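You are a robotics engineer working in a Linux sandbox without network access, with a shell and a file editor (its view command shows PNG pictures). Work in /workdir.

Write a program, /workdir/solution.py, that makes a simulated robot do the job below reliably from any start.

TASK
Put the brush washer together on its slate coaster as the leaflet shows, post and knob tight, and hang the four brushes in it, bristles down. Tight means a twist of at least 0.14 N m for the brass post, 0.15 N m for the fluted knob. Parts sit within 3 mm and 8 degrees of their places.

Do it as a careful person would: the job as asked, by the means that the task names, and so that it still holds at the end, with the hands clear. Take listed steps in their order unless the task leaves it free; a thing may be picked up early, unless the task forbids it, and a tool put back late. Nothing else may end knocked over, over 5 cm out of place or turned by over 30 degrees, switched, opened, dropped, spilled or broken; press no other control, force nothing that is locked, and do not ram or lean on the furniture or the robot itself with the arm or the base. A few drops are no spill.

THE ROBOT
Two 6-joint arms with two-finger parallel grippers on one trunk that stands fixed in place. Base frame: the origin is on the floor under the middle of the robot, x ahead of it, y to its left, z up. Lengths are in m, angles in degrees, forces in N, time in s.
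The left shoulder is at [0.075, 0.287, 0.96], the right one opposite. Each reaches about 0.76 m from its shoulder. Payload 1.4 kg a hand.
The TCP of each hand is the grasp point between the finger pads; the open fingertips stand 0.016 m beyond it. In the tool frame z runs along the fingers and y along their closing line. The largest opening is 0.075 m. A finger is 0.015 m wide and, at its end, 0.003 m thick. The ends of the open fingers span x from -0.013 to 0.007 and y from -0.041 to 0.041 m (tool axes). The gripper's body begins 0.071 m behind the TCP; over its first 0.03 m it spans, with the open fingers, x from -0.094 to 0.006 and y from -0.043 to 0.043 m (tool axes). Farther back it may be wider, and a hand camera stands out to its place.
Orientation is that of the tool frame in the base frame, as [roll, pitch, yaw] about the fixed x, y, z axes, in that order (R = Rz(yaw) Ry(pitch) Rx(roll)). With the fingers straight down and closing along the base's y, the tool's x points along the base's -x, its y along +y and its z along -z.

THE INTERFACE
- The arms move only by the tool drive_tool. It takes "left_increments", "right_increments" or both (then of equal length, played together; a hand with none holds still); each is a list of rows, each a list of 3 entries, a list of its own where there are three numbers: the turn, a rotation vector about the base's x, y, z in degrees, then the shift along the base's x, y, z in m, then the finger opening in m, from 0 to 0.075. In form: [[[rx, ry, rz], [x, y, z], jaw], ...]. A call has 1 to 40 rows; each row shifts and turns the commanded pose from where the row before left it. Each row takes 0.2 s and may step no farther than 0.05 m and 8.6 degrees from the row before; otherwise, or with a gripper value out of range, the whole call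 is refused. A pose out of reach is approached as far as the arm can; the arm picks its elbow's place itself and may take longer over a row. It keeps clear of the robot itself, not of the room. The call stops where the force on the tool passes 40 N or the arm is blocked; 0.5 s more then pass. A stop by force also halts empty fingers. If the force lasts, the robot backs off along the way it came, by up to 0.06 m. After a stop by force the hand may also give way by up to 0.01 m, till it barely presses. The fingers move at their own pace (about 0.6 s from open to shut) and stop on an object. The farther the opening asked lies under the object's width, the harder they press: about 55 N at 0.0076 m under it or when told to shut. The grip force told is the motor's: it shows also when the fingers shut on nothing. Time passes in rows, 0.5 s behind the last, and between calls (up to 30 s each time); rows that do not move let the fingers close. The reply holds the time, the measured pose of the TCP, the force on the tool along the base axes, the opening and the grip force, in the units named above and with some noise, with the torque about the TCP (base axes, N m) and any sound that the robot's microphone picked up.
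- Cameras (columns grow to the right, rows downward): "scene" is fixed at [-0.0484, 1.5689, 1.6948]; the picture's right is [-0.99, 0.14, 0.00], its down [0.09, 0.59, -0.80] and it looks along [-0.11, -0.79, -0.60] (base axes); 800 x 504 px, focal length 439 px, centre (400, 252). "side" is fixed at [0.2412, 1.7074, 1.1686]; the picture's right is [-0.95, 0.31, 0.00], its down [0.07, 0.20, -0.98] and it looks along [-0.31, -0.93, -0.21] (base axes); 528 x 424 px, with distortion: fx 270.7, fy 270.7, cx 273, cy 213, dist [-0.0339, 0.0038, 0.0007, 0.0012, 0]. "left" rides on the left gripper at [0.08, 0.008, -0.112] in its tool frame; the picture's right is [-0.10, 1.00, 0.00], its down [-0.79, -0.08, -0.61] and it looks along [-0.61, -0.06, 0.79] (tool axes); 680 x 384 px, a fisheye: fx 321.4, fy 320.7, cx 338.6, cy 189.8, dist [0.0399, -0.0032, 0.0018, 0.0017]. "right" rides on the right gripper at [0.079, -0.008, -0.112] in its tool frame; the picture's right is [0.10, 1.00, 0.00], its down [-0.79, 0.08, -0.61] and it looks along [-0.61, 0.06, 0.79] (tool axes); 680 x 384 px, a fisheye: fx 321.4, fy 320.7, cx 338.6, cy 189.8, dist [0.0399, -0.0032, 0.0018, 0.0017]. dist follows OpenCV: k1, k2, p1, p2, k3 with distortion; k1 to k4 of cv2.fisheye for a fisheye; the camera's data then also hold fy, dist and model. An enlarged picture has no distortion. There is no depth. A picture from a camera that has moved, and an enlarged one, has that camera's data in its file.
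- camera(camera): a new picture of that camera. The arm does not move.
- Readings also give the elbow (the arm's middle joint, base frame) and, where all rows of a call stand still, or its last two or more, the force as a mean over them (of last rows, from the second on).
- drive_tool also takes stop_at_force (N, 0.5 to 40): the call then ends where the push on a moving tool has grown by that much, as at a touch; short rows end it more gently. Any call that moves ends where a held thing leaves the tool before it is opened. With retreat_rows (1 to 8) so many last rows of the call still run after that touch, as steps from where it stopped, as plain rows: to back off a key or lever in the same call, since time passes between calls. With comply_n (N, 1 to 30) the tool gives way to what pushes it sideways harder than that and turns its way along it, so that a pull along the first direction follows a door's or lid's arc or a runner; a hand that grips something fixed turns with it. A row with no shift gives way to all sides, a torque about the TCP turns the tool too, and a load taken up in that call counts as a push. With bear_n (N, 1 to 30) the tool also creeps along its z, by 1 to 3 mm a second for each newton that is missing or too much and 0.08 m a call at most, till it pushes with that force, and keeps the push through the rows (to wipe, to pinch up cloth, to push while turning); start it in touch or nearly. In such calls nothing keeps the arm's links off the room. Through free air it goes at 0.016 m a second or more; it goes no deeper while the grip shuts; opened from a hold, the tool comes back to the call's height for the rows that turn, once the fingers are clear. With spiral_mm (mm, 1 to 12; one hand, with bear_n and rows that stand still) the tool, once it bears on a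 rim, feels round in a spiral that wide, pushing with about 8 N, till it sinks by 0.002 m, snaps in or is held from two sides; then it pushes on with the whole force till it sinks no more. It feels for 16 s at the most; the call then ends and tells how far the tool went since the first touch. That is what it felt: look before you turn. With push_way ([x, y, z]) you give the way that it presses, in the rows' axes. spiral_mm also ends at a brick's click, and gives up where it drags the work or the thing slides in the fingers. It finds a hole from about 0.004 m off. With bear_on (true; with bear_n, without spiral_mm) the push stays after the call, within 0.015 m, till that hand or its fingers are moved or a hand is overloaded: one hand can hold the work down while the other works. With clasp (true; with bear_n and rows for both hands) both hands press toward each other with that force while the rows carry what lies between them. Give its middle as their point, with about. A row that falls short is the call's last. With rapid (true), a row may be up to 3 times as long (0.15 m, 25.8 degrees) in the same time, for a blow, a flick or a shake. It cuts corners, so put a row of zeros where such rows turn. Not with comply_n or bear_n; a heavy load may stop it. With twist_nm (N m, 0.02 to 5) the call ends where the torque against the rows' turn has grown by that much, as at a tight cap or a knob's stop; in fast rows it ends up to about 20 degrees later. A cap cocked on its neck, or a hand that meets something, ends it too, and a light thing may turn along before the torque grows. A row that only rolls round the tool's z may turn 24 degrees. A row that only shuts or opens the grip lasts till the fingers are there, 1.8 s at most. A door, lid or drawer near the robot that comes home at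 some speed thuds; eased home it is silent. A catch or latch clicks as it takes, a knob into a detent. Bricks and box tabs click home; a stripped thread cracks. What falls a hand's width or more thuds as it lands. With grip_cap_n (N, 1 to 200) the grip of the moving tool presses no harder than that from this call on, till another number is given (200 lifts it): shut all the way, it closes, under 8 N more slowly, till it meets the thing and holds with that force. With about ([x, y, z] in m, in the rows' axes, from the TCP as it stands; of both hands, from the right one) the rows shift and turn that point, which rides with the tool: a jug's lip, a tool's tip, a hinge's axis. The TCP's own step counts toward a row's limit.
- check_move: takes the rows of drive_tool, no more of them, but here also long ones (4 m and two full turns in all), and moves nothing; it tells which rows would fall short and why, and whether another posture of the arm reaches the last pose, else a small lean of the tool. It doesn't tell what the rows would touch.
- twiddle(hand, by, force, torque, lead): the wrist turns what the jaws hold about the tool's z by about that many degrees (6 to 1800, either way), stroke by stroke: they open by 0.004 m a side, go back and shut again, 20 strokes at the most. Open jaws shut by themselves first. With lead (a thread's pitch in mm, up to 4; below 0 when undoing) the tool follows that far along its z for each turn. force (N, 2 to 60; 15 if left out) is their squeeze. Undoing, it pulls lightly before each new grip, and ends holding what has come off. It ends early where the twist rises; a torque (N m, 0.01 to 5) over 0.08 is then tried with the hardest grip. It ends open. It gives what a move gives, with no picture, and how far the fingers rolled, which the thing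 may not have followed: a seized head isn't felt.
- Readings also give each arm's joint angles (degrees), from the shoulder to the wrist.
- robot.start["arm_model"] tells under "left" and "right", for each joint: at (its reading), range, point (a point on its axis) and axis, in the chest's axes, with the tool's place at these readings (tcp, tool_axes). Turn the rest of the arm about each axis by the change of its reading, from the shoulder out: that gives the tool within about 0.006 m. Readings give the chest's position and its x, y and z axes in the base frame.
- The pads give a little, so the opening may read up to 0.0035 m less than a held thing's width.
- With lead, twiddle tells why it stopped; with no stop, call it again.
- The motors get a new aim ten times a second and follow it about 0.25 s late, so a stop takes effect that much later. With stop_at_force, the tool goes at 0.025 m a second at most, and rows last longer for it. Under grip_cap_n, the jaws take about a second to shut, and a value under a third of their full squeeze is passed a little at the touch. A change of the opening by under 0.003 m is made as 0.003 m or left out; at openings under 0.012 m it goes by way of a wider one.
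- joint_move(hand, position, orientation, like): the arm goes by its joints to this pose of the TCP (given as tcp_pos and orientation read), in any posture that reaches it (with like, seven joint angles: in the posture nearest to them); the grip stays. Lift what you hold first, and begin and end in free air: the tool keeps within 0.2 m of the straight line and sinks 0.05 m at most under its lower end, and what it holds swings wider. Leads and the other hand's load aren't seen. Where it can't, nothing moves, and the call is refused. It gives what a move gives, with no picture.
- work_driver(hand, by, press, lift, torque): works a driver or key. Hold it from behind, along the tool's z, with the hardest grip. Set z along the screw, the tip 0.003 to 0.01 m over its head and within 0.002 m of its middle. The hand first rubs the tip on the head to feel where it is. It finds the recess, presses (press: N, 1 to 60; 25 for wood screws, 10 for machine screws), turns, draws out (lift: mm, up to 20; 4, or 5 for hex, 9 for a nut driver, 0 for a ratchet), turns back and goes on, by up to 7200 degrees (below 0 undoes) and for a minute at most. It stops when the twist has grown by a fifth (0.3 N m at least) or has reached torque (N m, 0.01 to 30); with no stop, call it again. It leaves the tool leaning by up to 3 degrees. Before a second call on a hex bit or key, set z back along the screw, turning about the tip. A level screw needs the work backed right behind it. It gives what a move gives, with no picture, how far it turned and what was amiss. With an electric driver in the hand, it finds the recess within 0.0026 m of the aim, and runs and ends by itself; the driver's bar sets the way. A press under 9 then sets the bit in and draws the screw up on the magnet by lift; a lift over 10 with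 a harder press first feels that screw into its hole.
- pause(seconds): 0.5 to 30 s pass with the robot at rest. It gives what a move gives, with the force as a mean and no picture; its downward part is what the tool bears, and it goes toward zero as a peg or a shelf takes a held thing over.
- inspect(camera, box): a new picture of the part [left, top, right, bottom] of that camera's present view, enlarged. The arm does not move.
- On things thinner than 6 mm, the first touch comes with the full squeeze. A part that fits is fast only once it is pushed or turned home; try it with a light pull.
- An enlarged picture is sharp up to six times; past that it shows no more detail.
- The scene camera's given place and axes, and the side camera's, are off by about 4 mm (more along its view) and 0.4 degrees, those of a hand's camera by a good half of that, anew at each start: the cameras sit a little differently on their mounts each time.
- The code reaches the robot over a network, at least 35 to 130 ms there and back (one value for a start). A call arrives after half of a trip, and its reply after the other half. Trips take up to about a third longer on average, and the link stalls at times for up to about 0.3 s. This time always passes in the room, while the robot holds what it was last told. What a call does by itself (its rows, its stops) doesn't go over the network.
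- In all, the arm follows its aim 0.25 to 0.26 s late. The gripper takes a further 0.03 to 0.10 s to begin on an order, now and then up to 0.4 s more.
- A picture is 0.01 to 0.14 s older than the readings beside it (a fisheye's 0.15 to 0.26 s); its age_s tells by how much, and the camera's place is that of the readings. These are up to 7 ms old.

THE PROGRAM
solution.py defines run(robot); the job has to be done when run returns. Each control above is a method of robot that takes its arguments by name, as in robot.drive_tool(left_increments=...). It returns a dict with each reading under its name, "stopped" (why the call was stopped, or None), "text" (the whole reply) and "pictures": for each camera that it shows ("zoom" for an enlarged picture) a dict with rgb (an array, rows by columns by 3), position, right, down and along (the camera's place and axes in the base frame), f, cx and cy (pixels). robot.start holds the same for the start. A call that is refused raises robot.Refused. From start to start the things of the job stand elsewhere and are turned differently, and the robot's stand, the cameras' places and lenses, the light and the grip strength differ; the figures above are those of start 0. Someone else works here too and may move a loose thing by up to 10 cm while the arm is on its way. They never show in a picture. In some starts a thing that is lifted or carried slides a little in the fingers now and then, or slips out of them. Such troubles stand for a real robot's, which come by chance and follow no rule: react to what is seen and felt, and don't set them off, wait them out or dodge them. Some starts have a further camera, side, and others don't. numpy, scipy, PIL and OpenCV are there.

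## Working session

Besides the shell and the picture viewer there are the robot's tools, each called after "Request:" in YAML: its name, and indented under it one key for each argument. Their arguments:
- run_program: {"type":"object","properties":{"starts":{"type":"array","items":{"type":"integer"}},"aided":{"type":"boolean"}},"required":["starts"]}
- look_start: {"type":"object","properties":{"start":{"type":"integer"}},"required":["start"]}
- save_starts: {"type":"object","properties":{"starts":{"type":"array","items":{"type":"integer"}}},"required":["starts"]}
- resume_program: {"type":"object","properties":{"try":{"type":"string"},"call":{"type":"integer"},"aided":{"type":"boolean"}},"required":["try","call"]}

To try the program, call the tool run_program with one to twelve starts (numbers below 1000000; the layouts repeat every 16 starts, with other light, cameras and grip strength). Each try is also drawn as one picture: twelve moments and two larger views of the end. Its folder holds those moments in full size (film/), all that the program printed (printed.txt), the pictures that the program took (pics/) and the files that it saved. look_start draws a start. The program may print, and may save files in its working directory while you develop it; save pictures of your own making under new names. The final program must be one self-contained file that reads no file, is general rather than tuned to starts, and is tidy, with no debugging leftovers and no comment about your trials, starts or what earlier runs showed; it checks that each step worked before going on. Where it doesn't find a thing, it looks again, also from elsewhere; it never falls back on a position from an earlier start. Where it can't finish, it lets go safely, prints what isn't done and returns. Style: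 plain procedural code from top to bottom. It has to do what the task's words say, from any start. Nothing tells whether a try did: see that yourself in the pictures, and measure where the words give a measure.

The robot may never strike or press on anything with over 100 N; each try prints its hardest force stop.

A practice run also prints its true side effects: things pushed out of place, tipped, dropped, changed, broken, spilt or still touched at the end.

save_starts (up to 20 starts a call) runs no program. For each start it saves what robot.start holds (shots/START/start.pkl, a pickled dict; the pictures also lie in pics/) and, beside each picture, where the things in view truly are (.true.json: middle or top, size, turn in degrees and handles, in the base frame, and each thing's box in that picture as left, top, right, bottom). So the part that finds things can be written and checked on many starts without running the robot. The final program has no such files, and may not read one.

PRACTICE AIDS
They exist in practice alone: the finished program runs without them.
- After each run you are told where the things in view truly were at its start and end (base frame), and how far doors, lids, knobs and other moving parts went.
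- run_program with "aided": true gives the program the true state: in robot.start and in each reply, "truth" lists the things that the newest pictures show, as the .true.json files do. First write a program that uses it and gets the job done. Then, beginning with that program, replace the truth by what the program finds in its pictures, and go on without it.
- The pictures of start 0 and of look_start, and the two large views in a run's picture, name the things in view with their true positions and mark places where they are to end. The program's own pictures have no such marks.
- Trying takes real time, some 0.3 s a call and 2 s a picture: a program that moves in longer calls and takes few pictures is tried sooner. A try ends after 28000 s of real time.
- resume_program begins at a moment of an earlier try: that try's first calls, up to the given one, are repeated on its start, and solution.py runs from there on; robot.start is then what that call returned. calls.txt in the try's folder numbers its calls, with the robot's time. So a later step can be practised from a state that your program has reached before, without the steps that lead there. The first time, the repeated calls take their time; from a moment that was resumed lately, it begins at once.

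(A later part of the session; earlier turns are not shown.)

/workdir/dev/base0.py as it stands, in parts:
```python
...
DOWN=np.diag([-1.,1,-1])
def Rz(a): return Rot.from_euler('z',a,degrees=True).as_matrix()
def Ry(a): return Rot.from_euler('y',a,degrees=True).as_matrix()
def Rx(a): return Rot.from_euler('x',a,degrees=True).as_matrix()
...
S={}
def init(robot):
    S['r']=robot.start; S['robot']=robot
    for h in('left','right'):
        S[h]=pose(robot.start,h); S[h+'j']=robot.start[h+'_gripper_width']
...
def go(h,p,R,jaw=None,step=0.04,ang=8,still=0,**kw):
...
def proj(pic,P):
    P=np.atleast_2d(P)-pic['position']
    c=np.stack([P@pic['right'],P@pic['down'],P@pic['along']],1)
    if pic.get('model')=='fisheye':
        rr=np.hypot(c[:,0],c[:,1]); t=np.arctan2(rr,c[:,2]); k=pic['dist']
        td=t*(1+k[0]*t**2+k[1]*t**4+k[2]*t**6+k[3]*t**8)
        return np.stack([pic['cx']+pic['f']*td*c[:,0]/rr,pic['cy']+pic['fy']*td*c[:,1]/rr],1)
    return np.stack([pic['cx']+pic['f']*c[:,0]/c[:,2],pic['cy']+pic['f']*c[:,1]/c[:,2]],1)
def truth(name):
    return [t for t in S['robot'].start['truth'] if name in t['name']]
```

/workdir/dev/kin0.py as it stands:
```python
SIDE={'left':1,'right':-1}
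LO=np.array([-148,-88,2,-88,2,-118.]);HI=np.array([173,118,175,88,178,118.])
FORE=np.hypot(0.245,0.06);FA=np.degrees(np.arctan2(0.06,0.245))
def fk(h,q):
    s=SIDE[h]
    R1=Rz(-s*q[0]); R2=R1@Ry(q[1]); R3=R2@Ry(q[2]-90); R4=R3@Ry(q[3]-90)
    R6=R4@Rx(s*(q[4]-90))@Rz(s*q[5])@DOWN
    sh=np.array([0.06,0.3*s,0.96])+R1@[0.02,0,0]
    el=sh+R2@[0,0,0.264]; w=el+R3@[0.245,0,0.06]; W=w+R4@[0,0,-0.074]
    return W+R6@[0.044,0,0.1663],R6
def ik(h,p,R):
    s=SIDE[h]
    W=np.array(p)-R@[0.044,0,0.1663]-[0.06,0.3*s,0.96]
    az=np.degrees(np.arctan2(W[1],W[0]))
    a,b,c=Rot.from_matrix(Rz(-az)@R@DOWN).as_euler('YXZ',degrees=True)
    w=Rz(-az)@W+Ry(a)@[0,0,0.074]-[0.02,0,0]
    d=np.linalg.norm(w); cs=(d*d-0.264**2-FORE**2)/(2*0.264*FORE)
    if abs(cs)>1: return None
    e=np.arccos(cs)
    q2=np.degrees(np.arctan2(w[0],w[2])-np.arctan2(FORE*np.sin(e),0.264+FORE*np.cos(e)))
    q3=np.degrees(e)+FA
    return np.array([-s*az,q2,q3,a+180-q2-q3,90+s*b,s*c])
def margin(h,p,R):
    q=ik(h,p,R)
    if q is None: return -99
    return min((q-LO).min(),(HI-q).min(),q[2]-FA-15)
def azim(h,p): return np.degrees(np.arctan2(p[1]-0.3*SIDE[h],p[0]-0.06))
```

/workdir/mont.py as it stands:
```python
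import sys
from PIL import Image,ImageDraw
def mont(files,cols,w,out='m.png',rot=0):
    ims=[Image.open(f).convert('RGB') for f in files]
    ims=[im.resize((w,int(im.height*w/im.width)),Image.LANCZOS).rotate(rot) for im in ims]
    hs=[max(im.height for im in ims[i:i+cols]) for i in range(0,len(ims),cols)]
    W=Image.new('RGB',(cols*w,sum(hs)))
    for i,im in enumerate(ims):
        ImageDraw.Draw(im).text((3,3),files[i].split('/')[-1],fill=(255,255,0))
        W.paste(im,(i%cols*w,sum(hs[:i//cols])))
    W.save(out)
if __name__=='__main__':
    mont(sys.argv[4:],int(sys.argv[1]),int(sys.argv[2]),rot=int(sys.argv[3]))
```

View /workdir/m2.png

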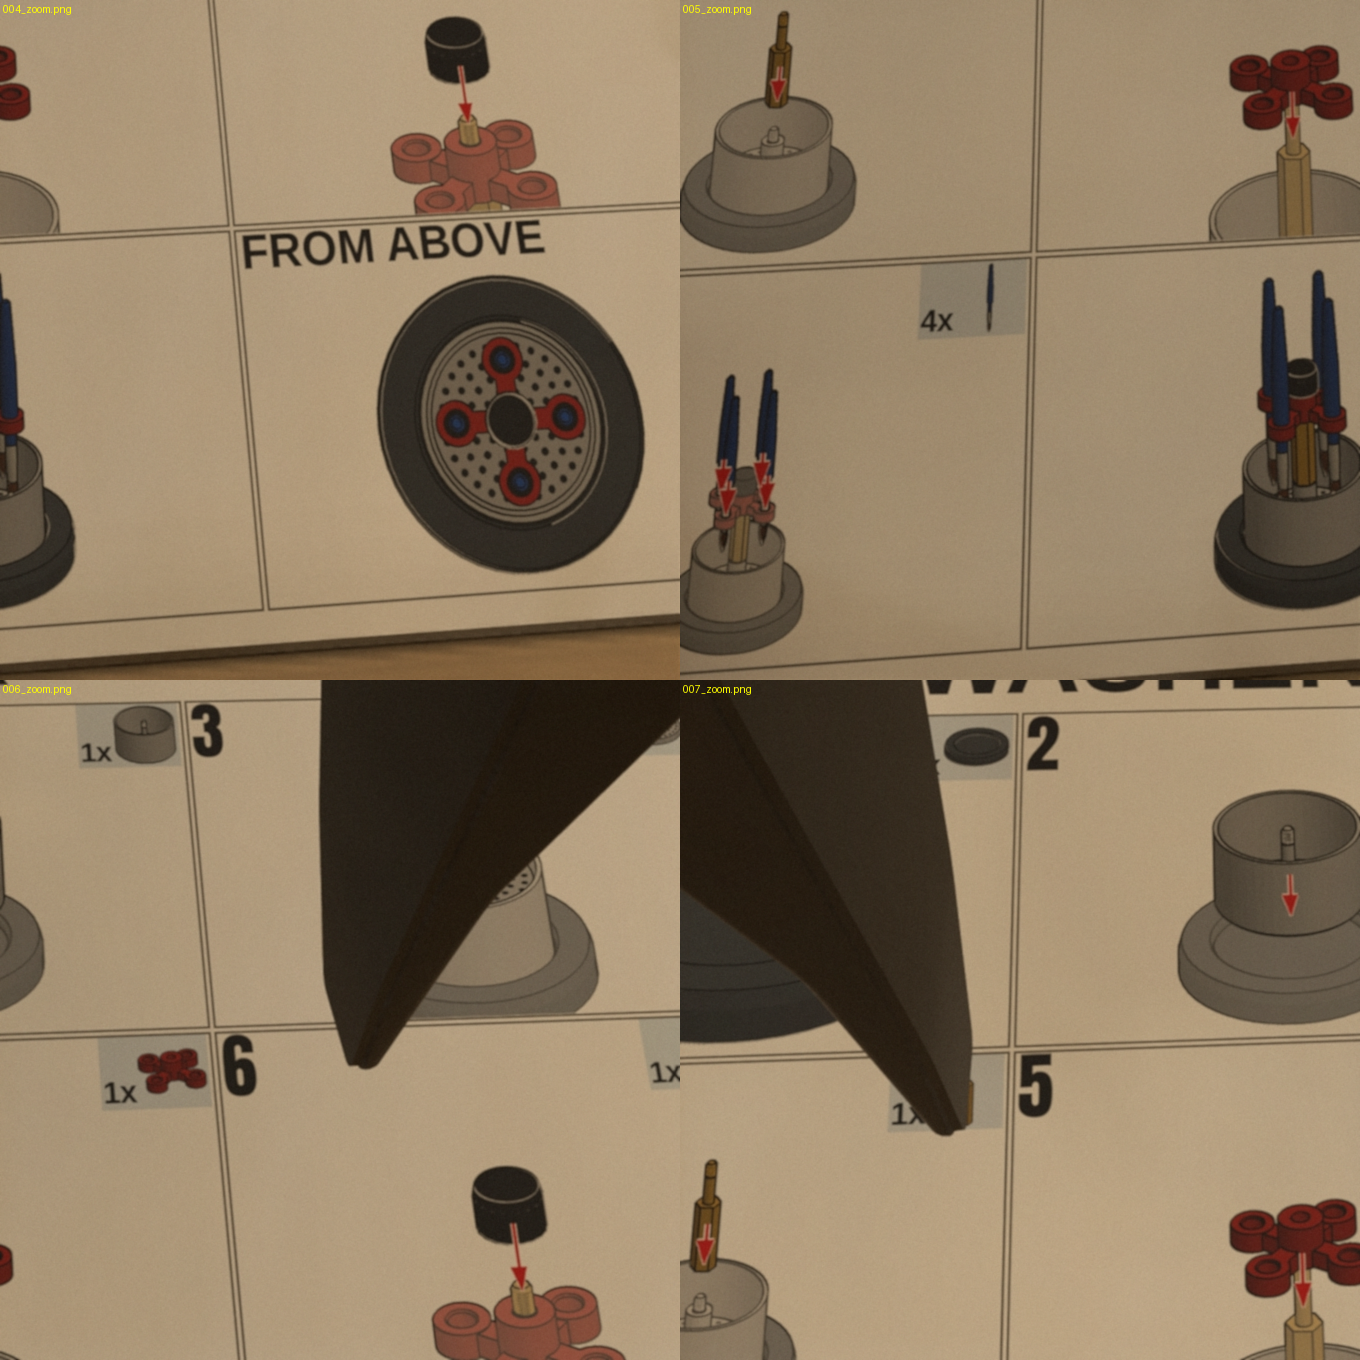

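View /workdir/m3.png

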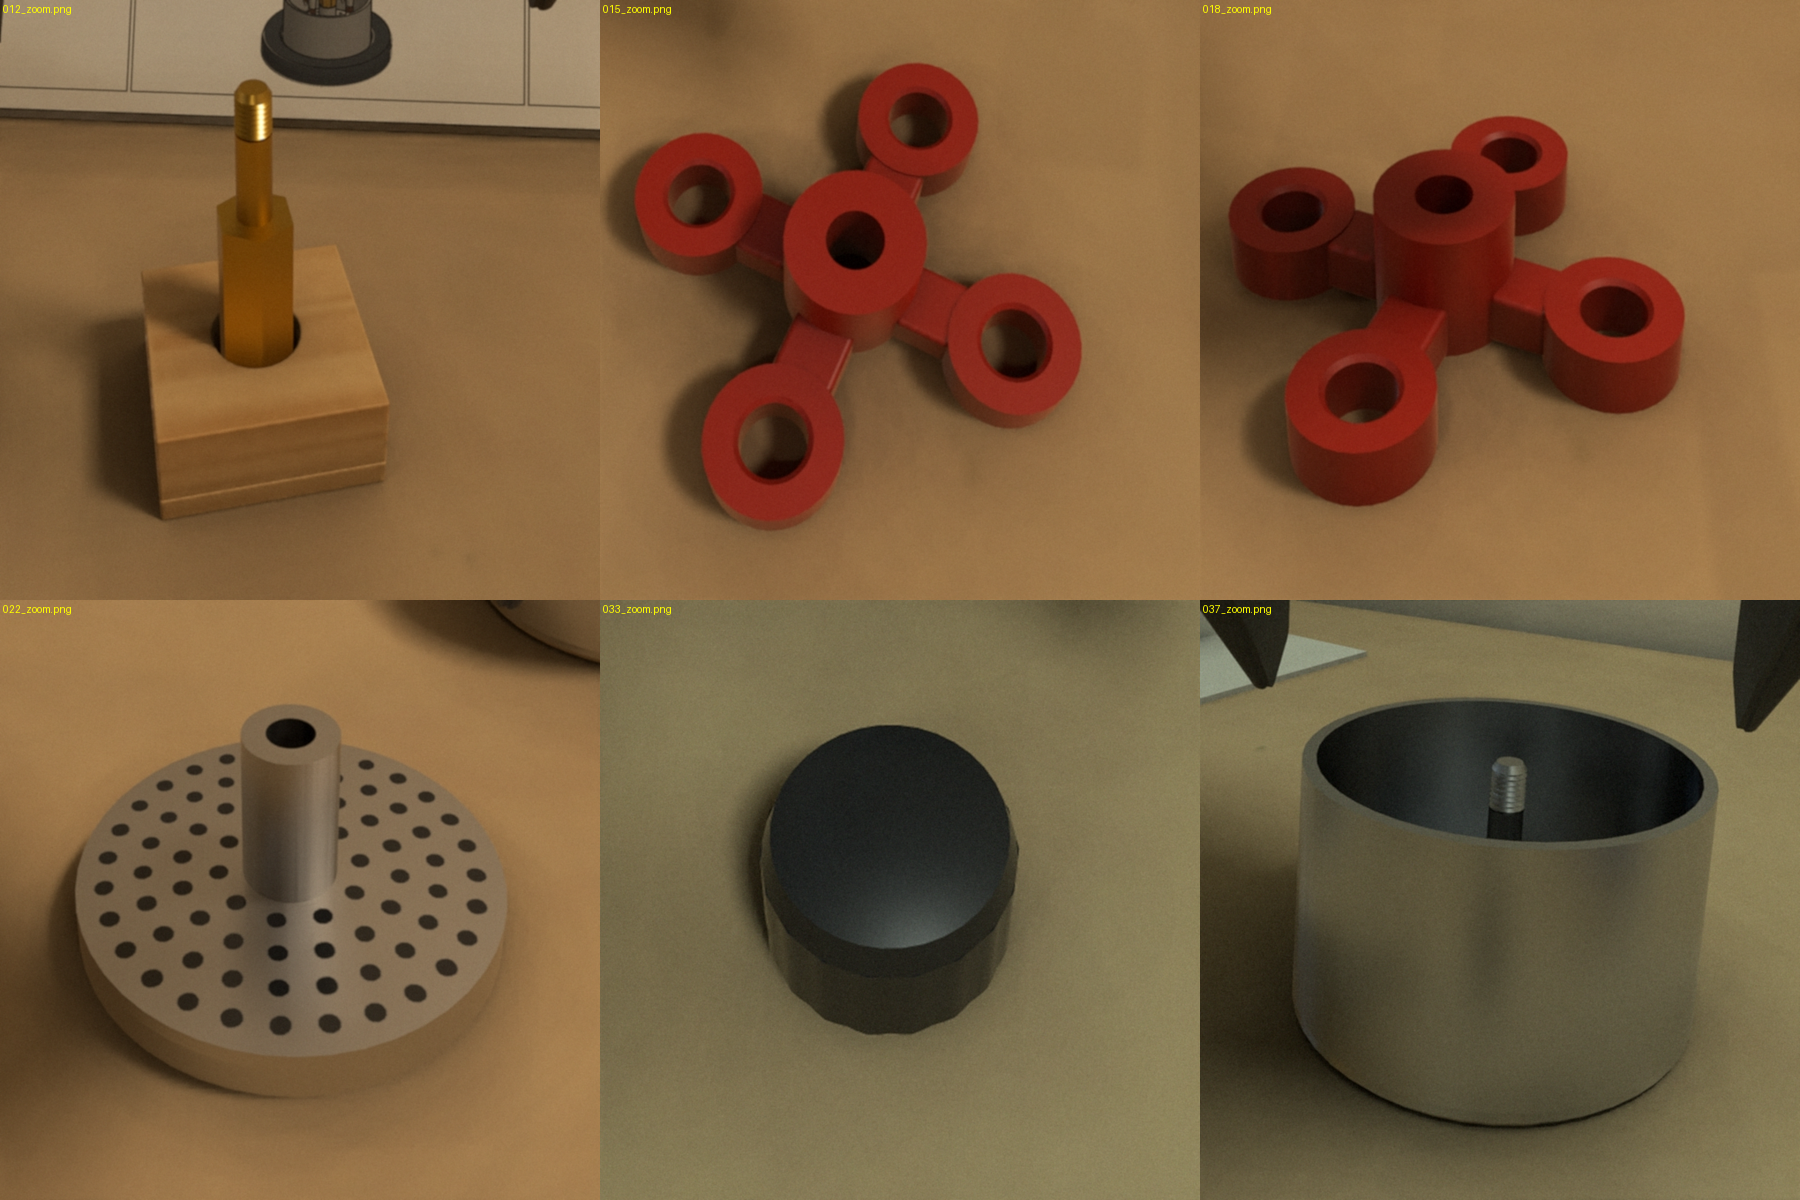

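View /workdir/m.png

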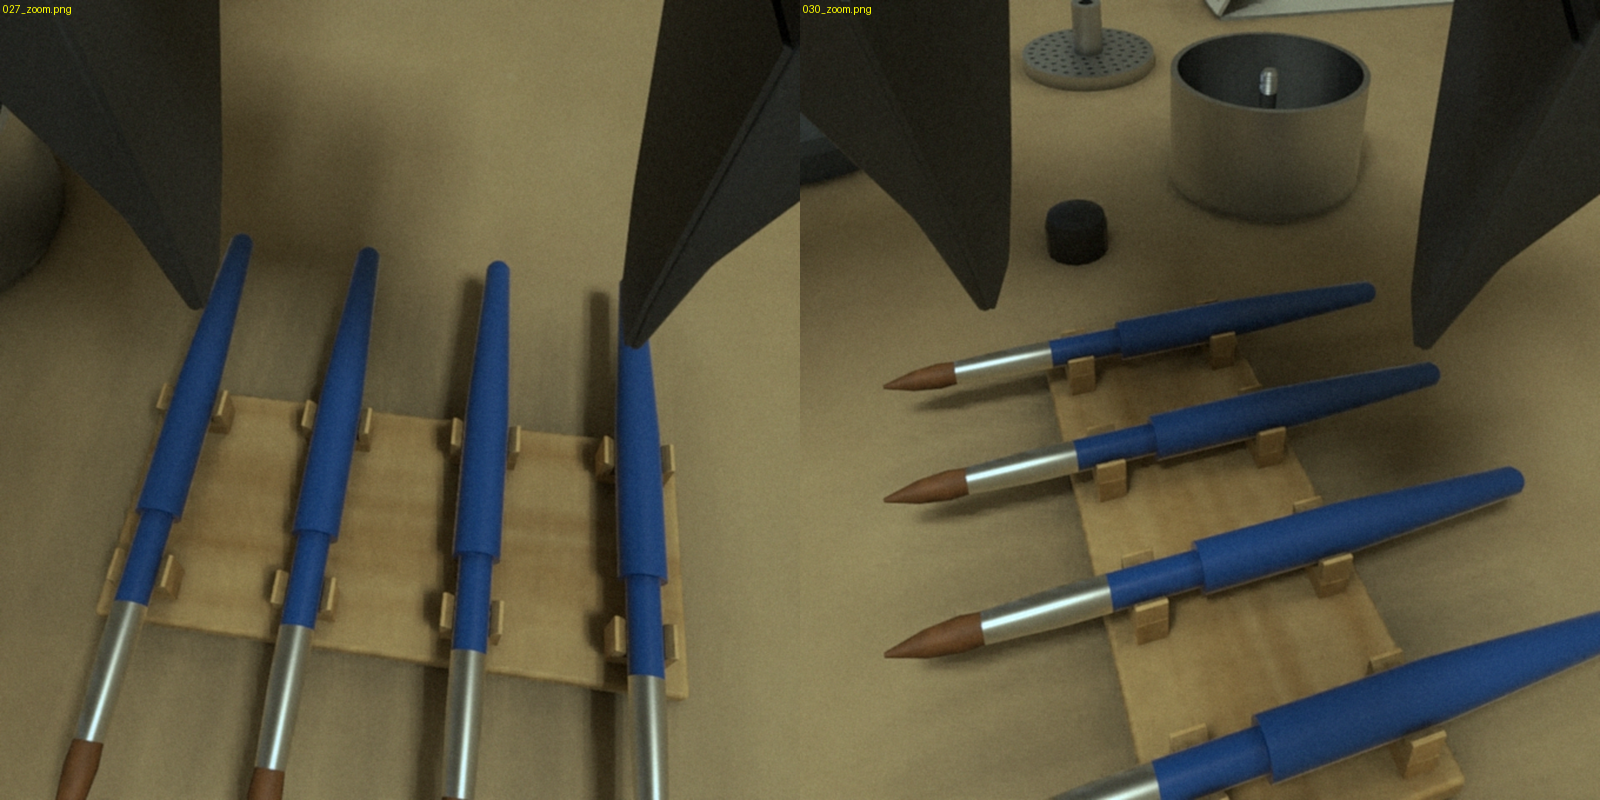

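```bash
cd /workdir; cat dev/base0.py dev/kin0.py - > solution.py <<'E'
LOG=[]
def snap(h,tag='',box=None):
    r=S['robot'].camera(camera=h) if box is None else S['robot'].inspect(camera=h,box=box)
    LOG.append(dict(h=h,tag=tag,r=S['r'],reply={k:v for k,v in r.items() if k!='pictures'},pic=list(r['pictures'].values())[0]))
def run(robot):
    init(robot)
    rng=np.random.default_rng(1)
    t0=time.time()
    co=np.array(truth('coaster')[0]['centre'])
    for h in ['left','right']:
        o='right' if h=='left' else 'left'
        go(o,[0.25,0.45*SIDE[o],1.0],Ry(-20)@DOWN)
        n=0
        while n<22:
            c=co+[0.06,0.06*SIDE[h],0]+np.append(rng.uniform(-0.06,0.06,2),0)
            R=Rz(azim(h,c)+rng.uniform(-85,85))@Ry(-rng.uniform(-10,60))@Rx(rng.uniform(-12,12))@DOWN
            a=np.radians(20)
            p=c-R@(np.array([-np.sin(a),0,np.cos(a)])*rng.uniform(0.22,0.4)+[0.0795,0,-0.112])
            cam=p+R@[0.0795,0,-0.112]
            if margin(h,p,R)<5 or p[2]<0.87 or cam[2]<0.88 or cam[0]<0.2 or p[0]<0.2: continue
            p0,R0=S[h]
            ok=all(margin(h,p0+(p-p0)*t,Rot.from_rotvec(t*Rot.from_matrix(R@R0.T).as_rotvec()).as_matrix()@R0)>2 for t in np.linspace(0.05,1,12))
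            if not ok: continue
            go(h,p,R,still=1); snap(h,'rand'); n+=1
            if n in (5,15):
                for d in ([0.02,0,0],[-0.02,0,0],[0,0.02,0],[0,-0.02,0]):
                    go(h,p+d,R); go(h,p,R,still=1); snap(h,'back')
        print('time',time.time()-t0)
    go('right',[0.33,-0.25,0.93],Rz(70)@Ry(-70)@DOWN)
    go('left',[0.3,0.3,0.98],DOWN)
    go('left',[0.40,0.0,0.86],DOWN)
    snap('right','side')
    u=proj(LOG[-1]['pic'],[0.42,0,0.95])[0]; print(u)
    go('left',[0.38,0.3,0.9],DOWN)
    for j in (0.075,0.05,0.03,0.012,0.0):
        go('left',[0.38,0.3,0.9],DOWN,jaw=j,still=3); snap('left','jaw')
    pickle.dump(dict(log=LOG,start=robot.start),open('log.pkl','wb'))
E
```

```text
(no output)
```

Request:
run_program:
  starts: [0,4,9]
  aided: true

```text
start 0: the program ran to its end; ended at 155 s after 153 calls; force stops 0; side effects: none; picture: runs/005_start0/film.png
truly, at the start (base frame, m): slate coaster middle [0.388, -0.022, 0.751], turned 1.0 degrees; steel rinsing pot middle [0.593, -0.163, 0.768], turned -94.0 degrees; sieve plate middle [0.557, -0.002, 0.76], turned 24.0 degrees; brush holder middle [0.438, 0.276, 0.751], turned 58.0 degrees; wash brush middle [0.487, -0.272, 0.76], turned -97.0 degrees; wash brush middle [0.482, -0.316, 0.76], turned -97.0 degrees; wash brush middle [0.476, -0.36, 0.76], turned -97.0 degrees; wash brush middle [0.47, -0.403, 0.76], turned -97.0 degrees; brass post middle [0.599, 0.276, 0.788], turned -87.0 degrees; fluted knob middle [0.489, -0.187, 0.749], turned -84.0 degrees; brush rest middle [0.479, -0.338, 0.751], turned -7.0 degrees
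truly, at the end (base frame, m): slate coaster middle [0.388, -0.022, 0.751], turned 1.0 degrees; steel rinsing pot middle [0.593, -0.163, 0.768], turned -94.0 degrees; sieve plate middle [0.557, -0.002, 0.76], turned 24.0 degrees; brush holder middle [0.438, 0.276, 0.751], turned 58.0 degrees; wash brush middle [0.487, -0.272, 0.76], turned -97.0 degrees; wash brush middle [0.482, -0.316, 0.76], turned -97.0 degrees; wash brush middle [0.476, -0.36, 0.76], turned -97.0 degrees; wash brush middle [0.47, -0.403, 0.76], turned -97.0 degrees; brass post middle [0.599, 0.276, 0.788], turned -87.0 degrees; fluted knob middle [0.489, -0.187, 0.749], turned -84.0 degrees; brush rest middle [0.479, -0.338, 0.751], turned -7.0 degrees; post block middle [0.599, 0.276, 0.752], turned -87.0 degrees; leaflet middle [0.799, 0.223, 0.873], turned -101.0 degrees
, 45.3, 96.9, -7.6] None []
go right [ 0.4255 -0.2039  0.9484] err [0.0312 1.596  0.5132] [-0.1421 -0.3777 -0.2156] F [-2.8, 0.4, -1.9] J [14.8, 18.6, 0.0, 88.8, 67.3, 74.9, -89.8] None []
go right [ 0.4326 -0.1573  0.8999] err [0.4627 0.6722 1.6065] [ 0.1915 -0.0629  0.1595] F [-2.7, -1.3, -1.1] J [20.6, 33.4, 0.0, 78.1, 66.7, 76.4, -57.9] None []
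go right [ 0.3806 -0.1155  0.993 ] err [ 2.7987  1.9145 -0.9543] [-0.0716  0.3179  0.2075] F [1.1, -0.1, -0.5] J [20.7, 25.6, 0.0, 71.7, 79.5, 80.5, 48.3] None []
go right [ 0.3054 -0.2873  0.9011] err [1.5462 1.4921 0.1029] [-0.2224 -0.0395 -0.0092] F [1.8, -0.2, 0.5] J [-12.2, -15.4, 0.0, 139.2, 40.4, 53.0, -74.1] None []
go right [ 0.4776 -0.2243  0.8714] err [2.4615 1.3881 2.1611] [ 0.3642 -0.3005 -0.3369] F [-5.5, 0.6, -1.1] J [1.9, 36.1, 0.0, 82.8, 57.3, 54.2, -73.7] None []
go right [ 0.3678 -0.0356  0.9945] err [2.6281 0.7092 1.5475] [ 0.2815 -0.0474  0.3516] F [-3.4, -2.8, -2.2] J [33.4, 22.8, 0.0, 74.4, 71.5, 87.0, 71.0] None []
go right [ 0.363  -0.0392  0.9632] err [2.8798 2.1813 3.2956] [ 0.44   -0.3221 -0.4215] F [-0.2, -0.6, 1.3] J [39.9, 36.4, 0.0, 58.8, 80.4, 93.3, 20.5] None []
time 227.28392815589905
go right [ 0.33 -0.25  0.93] err [ 0.7  2.3 -0.7] [-0.1998  0.0356  0.2061] F [-4.0, 5.3, -0.7] J [-19.8, -0.9, 0.0, 133.6, 47.2, 20.2, -89.9] None []
go left [0.3  0.3  0.98] err [-1.6 -1.2  0.9] [-0.6003 -0.0979 -0.4005] F [-5.6, 1.7, -3.5] J [-0.1, 2.1, 0.0, 102.2, 75.6, 89.4, -0.5] None []
go left [0.4  0.   0.86] err [0.7 0.7 2.9] [-0.7992  0.3021 -0.2979] F [-9.2, 6.6, -2.1] J [37.6, 54.3, 0.0, 52.0, 73.5, 89.2, 37.3] None []
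[330.0983 137.2481]
go left [0.38 0.3  0.9 ] err [ 0.6  3.7 -0.5] [ 0.1     0.2    -0.0002] F [-3.0, -0.8, -0.6] J [-0.5, 22.6, 0.0, 96.0, 61.7, 90.1, -0.6] None []
go left [0.38 0.3  0.9 ] err [ 0.5  3.8 -0.5] [ 0.1     0.2    -0.0002] F [1.0, 0.5, -0.7] J [-0.5, 22.6, 0.0, 96.0, 61.7, 90.1, -0.5] None []
go left [0.38 0.3  0.9 ] err [ 0.   3.6 -0.5] [-0.1003  0.2999  0.1003] F [0.6, -0.9, -0.8] J [-0.6, 22.6, 0.0, 96.0, 61.8, 89.9, -0.5] None []
go left [0.38 0.3  0.9 ] err [-0.1  3.1 -0.5] [ 0.0007  0.4    -0.2   ] F [0.4, 0.6, -0.5] J [-0.5, 22.6, 0.0, 96.0, 61.9, 90.0, -0.7] None []
go left [0.38 0.3  0.9 ] err [-0.3  3.3 -0.4] [ 0.0003  0.4    -0.1   ] F [1.1, -0.6, 0.0] J [-0.5, 22.6, 0.0, 96.0, 61.9, 90.0, -0.7] None []
go left [0.38 0.3  0.9 ] err [-1.1  3.3 -0.2] [ 0.0004  0.5    -0.1   ] F [0.6, -0.8, -0.2] J [-0.5, 22.6, 0.0, 96.0, 62.0, 90.0, -0.7] None []

start 4: the program crashed; ended at 0 s after 1 calls; force stops 0; side effects: none; picture: runs/005_start4/film.png
truly, at the start (base frame, m): slate coaster middle [0.385, 0.06, 0.751], turned -43.0 degrees; steel rinsing pot middle [0.331, 0.241, 0.768], turned 101.0 degrees; sieve plate middle [0.472, 0.268, 0.76], turned 76.0 degrees; brush holder middle [0.361, 0.384, 0.751], turned 165.0 degrees; wash brush middle [0.554, -0.111, 0.76], turned -92.0 degrees; wash brush middle [0.552, -0.154, 0.76], turned -92.0 degrees; wash brush middle [0.55, -0.198, 0.76], turned -92.0 degrees; wash brush middle [0.548, -0.242, 0.76], turned -92.0 degrees; brass post middle [0.522, 0.371, 0.788], turned -130.0 degrees; fluted knob middle [0.601, -0.001, 0.749], turned 171.0 degrees; post block middle [0.522, 0.371, 0.752], turned -130.0 degrees; brush rest middle [0.551, -0.176, 0.751], turned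 -2.0 degrees
truly, at the end (base frame, m): slate coaster middle [0.385, 0.06, 0.751], turned -43.0 degrees; steel rinsing pot middle [0.331, 0.241, 0.768], turned 101.0 degrees; sieve plate middle [0.472, 0.268, 0.76], turned 76.0 degrees; brush holder middle [0.361, 0.384, 0.751], turned 165.0 degrees; wash brush middle [0.554, -0.111, 0.76], turned -92.0 degrees; wash brush middle [0.552, -0.154, 0.76], turned -92.0 degrees; wash brush middle [0.55, -0.198, 0.76], turned -92.0 degrees; wash brush middle [0.548, -0.242, 0.76], turned -92.0 degrees; brass post middle [0.522, 0.371, 0.788], turned -130.0 degrees; fluted knob middle [0.601, -0.001, 0.749], turned 171.0 degrees; post block middle [0.522, 0.371, 0.752], turned -130.0 degrees; brush rest middle [0.551, -0.176, 0.751], turned -2.0 degrees
Traceback (most recent call last):
  File "solution.py", line 76, in run
    go(o,[0.25,0.45*SIDE[o],1.0],Ry(-20)@DOWN)
    ~~^^^^^^^^^^^^^^^^^^^^^^^^^^^^^^^^^^^^^^^^
  File "solution.py", line 23, in go
    r=S['robot'].drive_tool(**{h+'_increments':rows},**kw)
Refused: 0.0751 is not a number from 0 to 0.075

start 9: the program ran to its end; ended at 156 s after 153 calls; force stops 0; side effects: none; picture: runs/005_start9/film.png
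truly, at the start (base frame, m): slate coaster middle [0.446, 0.059, 0.751], turned 129.0 degrees; steel rinsing pot middle [0.361, 0.238, 0.768], turned 49.0 degrees; sieve plate middle [0.612, 0.12, 0.76], turned 94.0 degrees; brush holder middle [0.455, 0.469, 0.751], turned -110.0 degrees; wash brush middle [0.418, -0.212, 0.76], turned -65.0 degrees; wash brush middle [0.436, -0.252, 0.76], turned -65.0 degrees; wash brush middle [0.455, -0.292, 0.76], turned -65.0 degrees; wash brush middle [0.473, -0.332, 0.76], turned -65.0 degrees; brass post middle [0.484, 0.354, 0.788], turned -105.0 degrees; fluted knob middle [0.638, -0.052, 0.749], turned -134.0 degrees; post block middle [0.484, 0.354, 0.752], turned -105.0 degrees; brush rest middle [0.446, -0.272, 0.751], turned 25.0 degrees
truly, at the end (base frame, m): slate coaster middle [0.446, 0.059, 0.751], turned 129.0 degrees; steel rinsing pot middle [0.361, 0.238, 0.768], turned 49.0 degrees; sieve plate middle [0.612, 0.12, 0.76], turned 94.0 degrees; brush holder middle [0.455, 0.469, 0.751], turned -110.0 degrees; wash brush middle [0.418, -0.212, 0.76], turned -65.0 degrees; wash brush middle [0.436, -0.252, 0.76], turned -65.0 degrees; wash brush middle [0.455, -0.292, 0.76], turned -65.0 degrees; wash brush middle [0.473, -0.332, 0.76], turned -65.0 degrees; brass post middle [0.484, 0.354, 0.788], turned -105.0 degrees; fluted knob middle [0.638, -0.052, 0.749], turned -134.0 degrees; post block middle [0.484, 0.354, 0.752], turned -105.0 degrees; brush rest middle [0.446, -0.272, 0.751], turned 25.0 degrees; leaflet middle [0.824, 0.251, 0.873], turned -97.0 degrees
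.4, -1.2, 0.5] J [2.3, 19.6, 0.0, 105.1, 47.4, 47.0, -72.8] None []
go right [ 0.3825 -0.0734  0.9628] err [-0.727   0.654   1.6311] [0.2719 0.0434 0.5422] F [-2.3, -3.2, -2.8] J [37.2, 30.3, 0.0, 68.9, 73.0, 95.0, 0.7] None []
go right [0.3342 0.0304 0.9944] err [ 0.4837 -0.2582  1.8955] [ 0.257  -0.4671  0.1778] F [6.5, 5.5, 4.1] J [49.3, 34.4, 0.0, 54.9, 80.6, 99.5, 52.0] None []
go right [ 0.3828 -0.1126  0.8844] err [-1.5285 -0.8731 -1.3515] [ 0.0104 -0.2825 -0.1244] F [3.0, 1.4, -1.4] J [28.0, 3.9, 0.0, 129.3, 9.5, 79.4, -22.7] None []
go right [0.4218 0.0331 0.8833] err [-1.2905 -3.3511  1.2509] [-0.0015 -0.1876  0.149 ] F [-3.3, -3.9, 0.3] J [44.1, 41.7, 0.0, 69.3, 50.1, 102.7, 31.6] None []
go right [0.4201 0.017  0.9438] err [-1.5272 -0.1883 -4.229 ] [-0.2748 -0.2305  0.4422] F [4.4, 3.9, -0.1] J [38.7, 38.3, 0.0, 62.4, 65.6, 96.1, 69.6] None []
go right [ 0.3987 -0.0287  0.8718] err [ 0.7381 -3.0918 -2.9074] [-0.126  -0.0558 -0.5794] F [2.2, 1.5, -0.1] J [40.9, 22.9, 0.0, 105.3, 22.2, 96.7, -0.4] None []
go right [ 0.4289 -0.0952  0.9923] err [-0.2914  2.8821  3.0533] [ 0.4135 -0.7121  0.2708] F [-3.2, -2.0, -1.3] J [32.7, 37.5, 0.0, 50.5, 82.1, 94.8, -14.0] None []
time 229.27316451072693
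go right [ 0.33 -0.25  0.93] err [ 0.5 -1.8  0.4] [-0.175  -0.1922 -0.0576] F [2.3, -0.6, -0.4] J [-20.8, -0.4, 0.0, 132.9, 49.2, 20.1, -92.0] None []
go left [0.3  0.3  0.98] err [-1.2 -0.6 -0.2] [-0.0003 -0.3    -0.1   ] F [-5.4, 1.1, -3.2] J [0.2, 2.0, 0.0, 102.6, 75.1, 90.0, 0.1] None []
go left [0.4  0.   0.86] err [0.2 1.8 3.6] [-0.8  0.  -0. ] F [-9.3, 8.1, -0.9] J [37.6, 53.5, 0.0, 53.1, 72.8, 89.4, 37.6] None []
[330.2739 135.316 ]
go left [0.38 0.3  0.9 ] err [2.7 0.5 0.6] [ 0.0003 -0.4     0.1   ] F [3.3, -0.3, 0.1] J [-0.1, 22.5, 0.0, 95.7, 61.4, 90.0, 0.0] None []
go left [0.38 0.3  0.9 ] err [2.7 0.9 0.5] [ 0.0007 -0.4     0.2   ] F [2.2, 0.6, -0.1] J [-0.2, 22.5, 0.0, 95.7, 61.4, 90.0, 0.1] None []
go left [0.38 0.3  0.9 ] err [2.4 0.8 1. ] [ 0.0007 -0.4     0.2   ] F [2.5, 0.6, 0.0] J [-0.1, 22.3, 0.0, 95.9, 61.4, 90.0, 0.1] None []
go left [0.38 0.3  0.9 ] err [1.1 1.1 0.9] [-0.0997 -0.1003  0.2999] F [-1.2, 0.0, -0.6] J [-0.3, 22.3, 0.0, 95.8, 61.7, 89.9, 0.1] None []
go left [0.38 0.3  0.9 ] err [1.1 1.  1. ] [-0.0995 -0.2003  0.2998] F [0.6, -0.5, 0.4] J [-0.2, 22.3, 0.0, 95.8, 61.7, 89.9, 0.1] None []
go left [0.38 0.3  0.9 ] err [1.2 0.9 1. ] [-0.0995 -0.2003  0.2998] F [0.1, -0.2, -0.8] J [-0.2, 22.3, 0.0, 95.8, 61.7, 89.9, 0.1] None []
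```

```bash
cd /workdir; ls runs runs/005*; grep time runs/00[567]*/printed.txt; df -h . | tail -1
```

```text
runs:
002_start0
003_start0
004_start0
005_start0
005_start4
005_start9

runs/005_start0:
calls.txt
film
film.png
log.pkl
pics
printed.txt
solution.py

runs/005_start4:
film
film.png
pics
printed.txt
solution.py

runs/005_start9:
calls.txt
film
film.png
log.pkl
pics
printed.txt
solution.py
runs/005_start0/printed.txt:time 121.80637741088867
runs/005_start0/printed.txt:time 227.28392815589905
runs/005_start9/printed.txt:time 126.52002358436584
runs/005_start9/printed.txt:time 229.27316451072693
/dev/vda        252G  1.7G   80G   2% /
```

```bash
cd /workdir; F=$(ls runs/005_start9/pics/*.png | tail -6); python3 mont.py 2 680 0 $F
```

```text
(no output)
```

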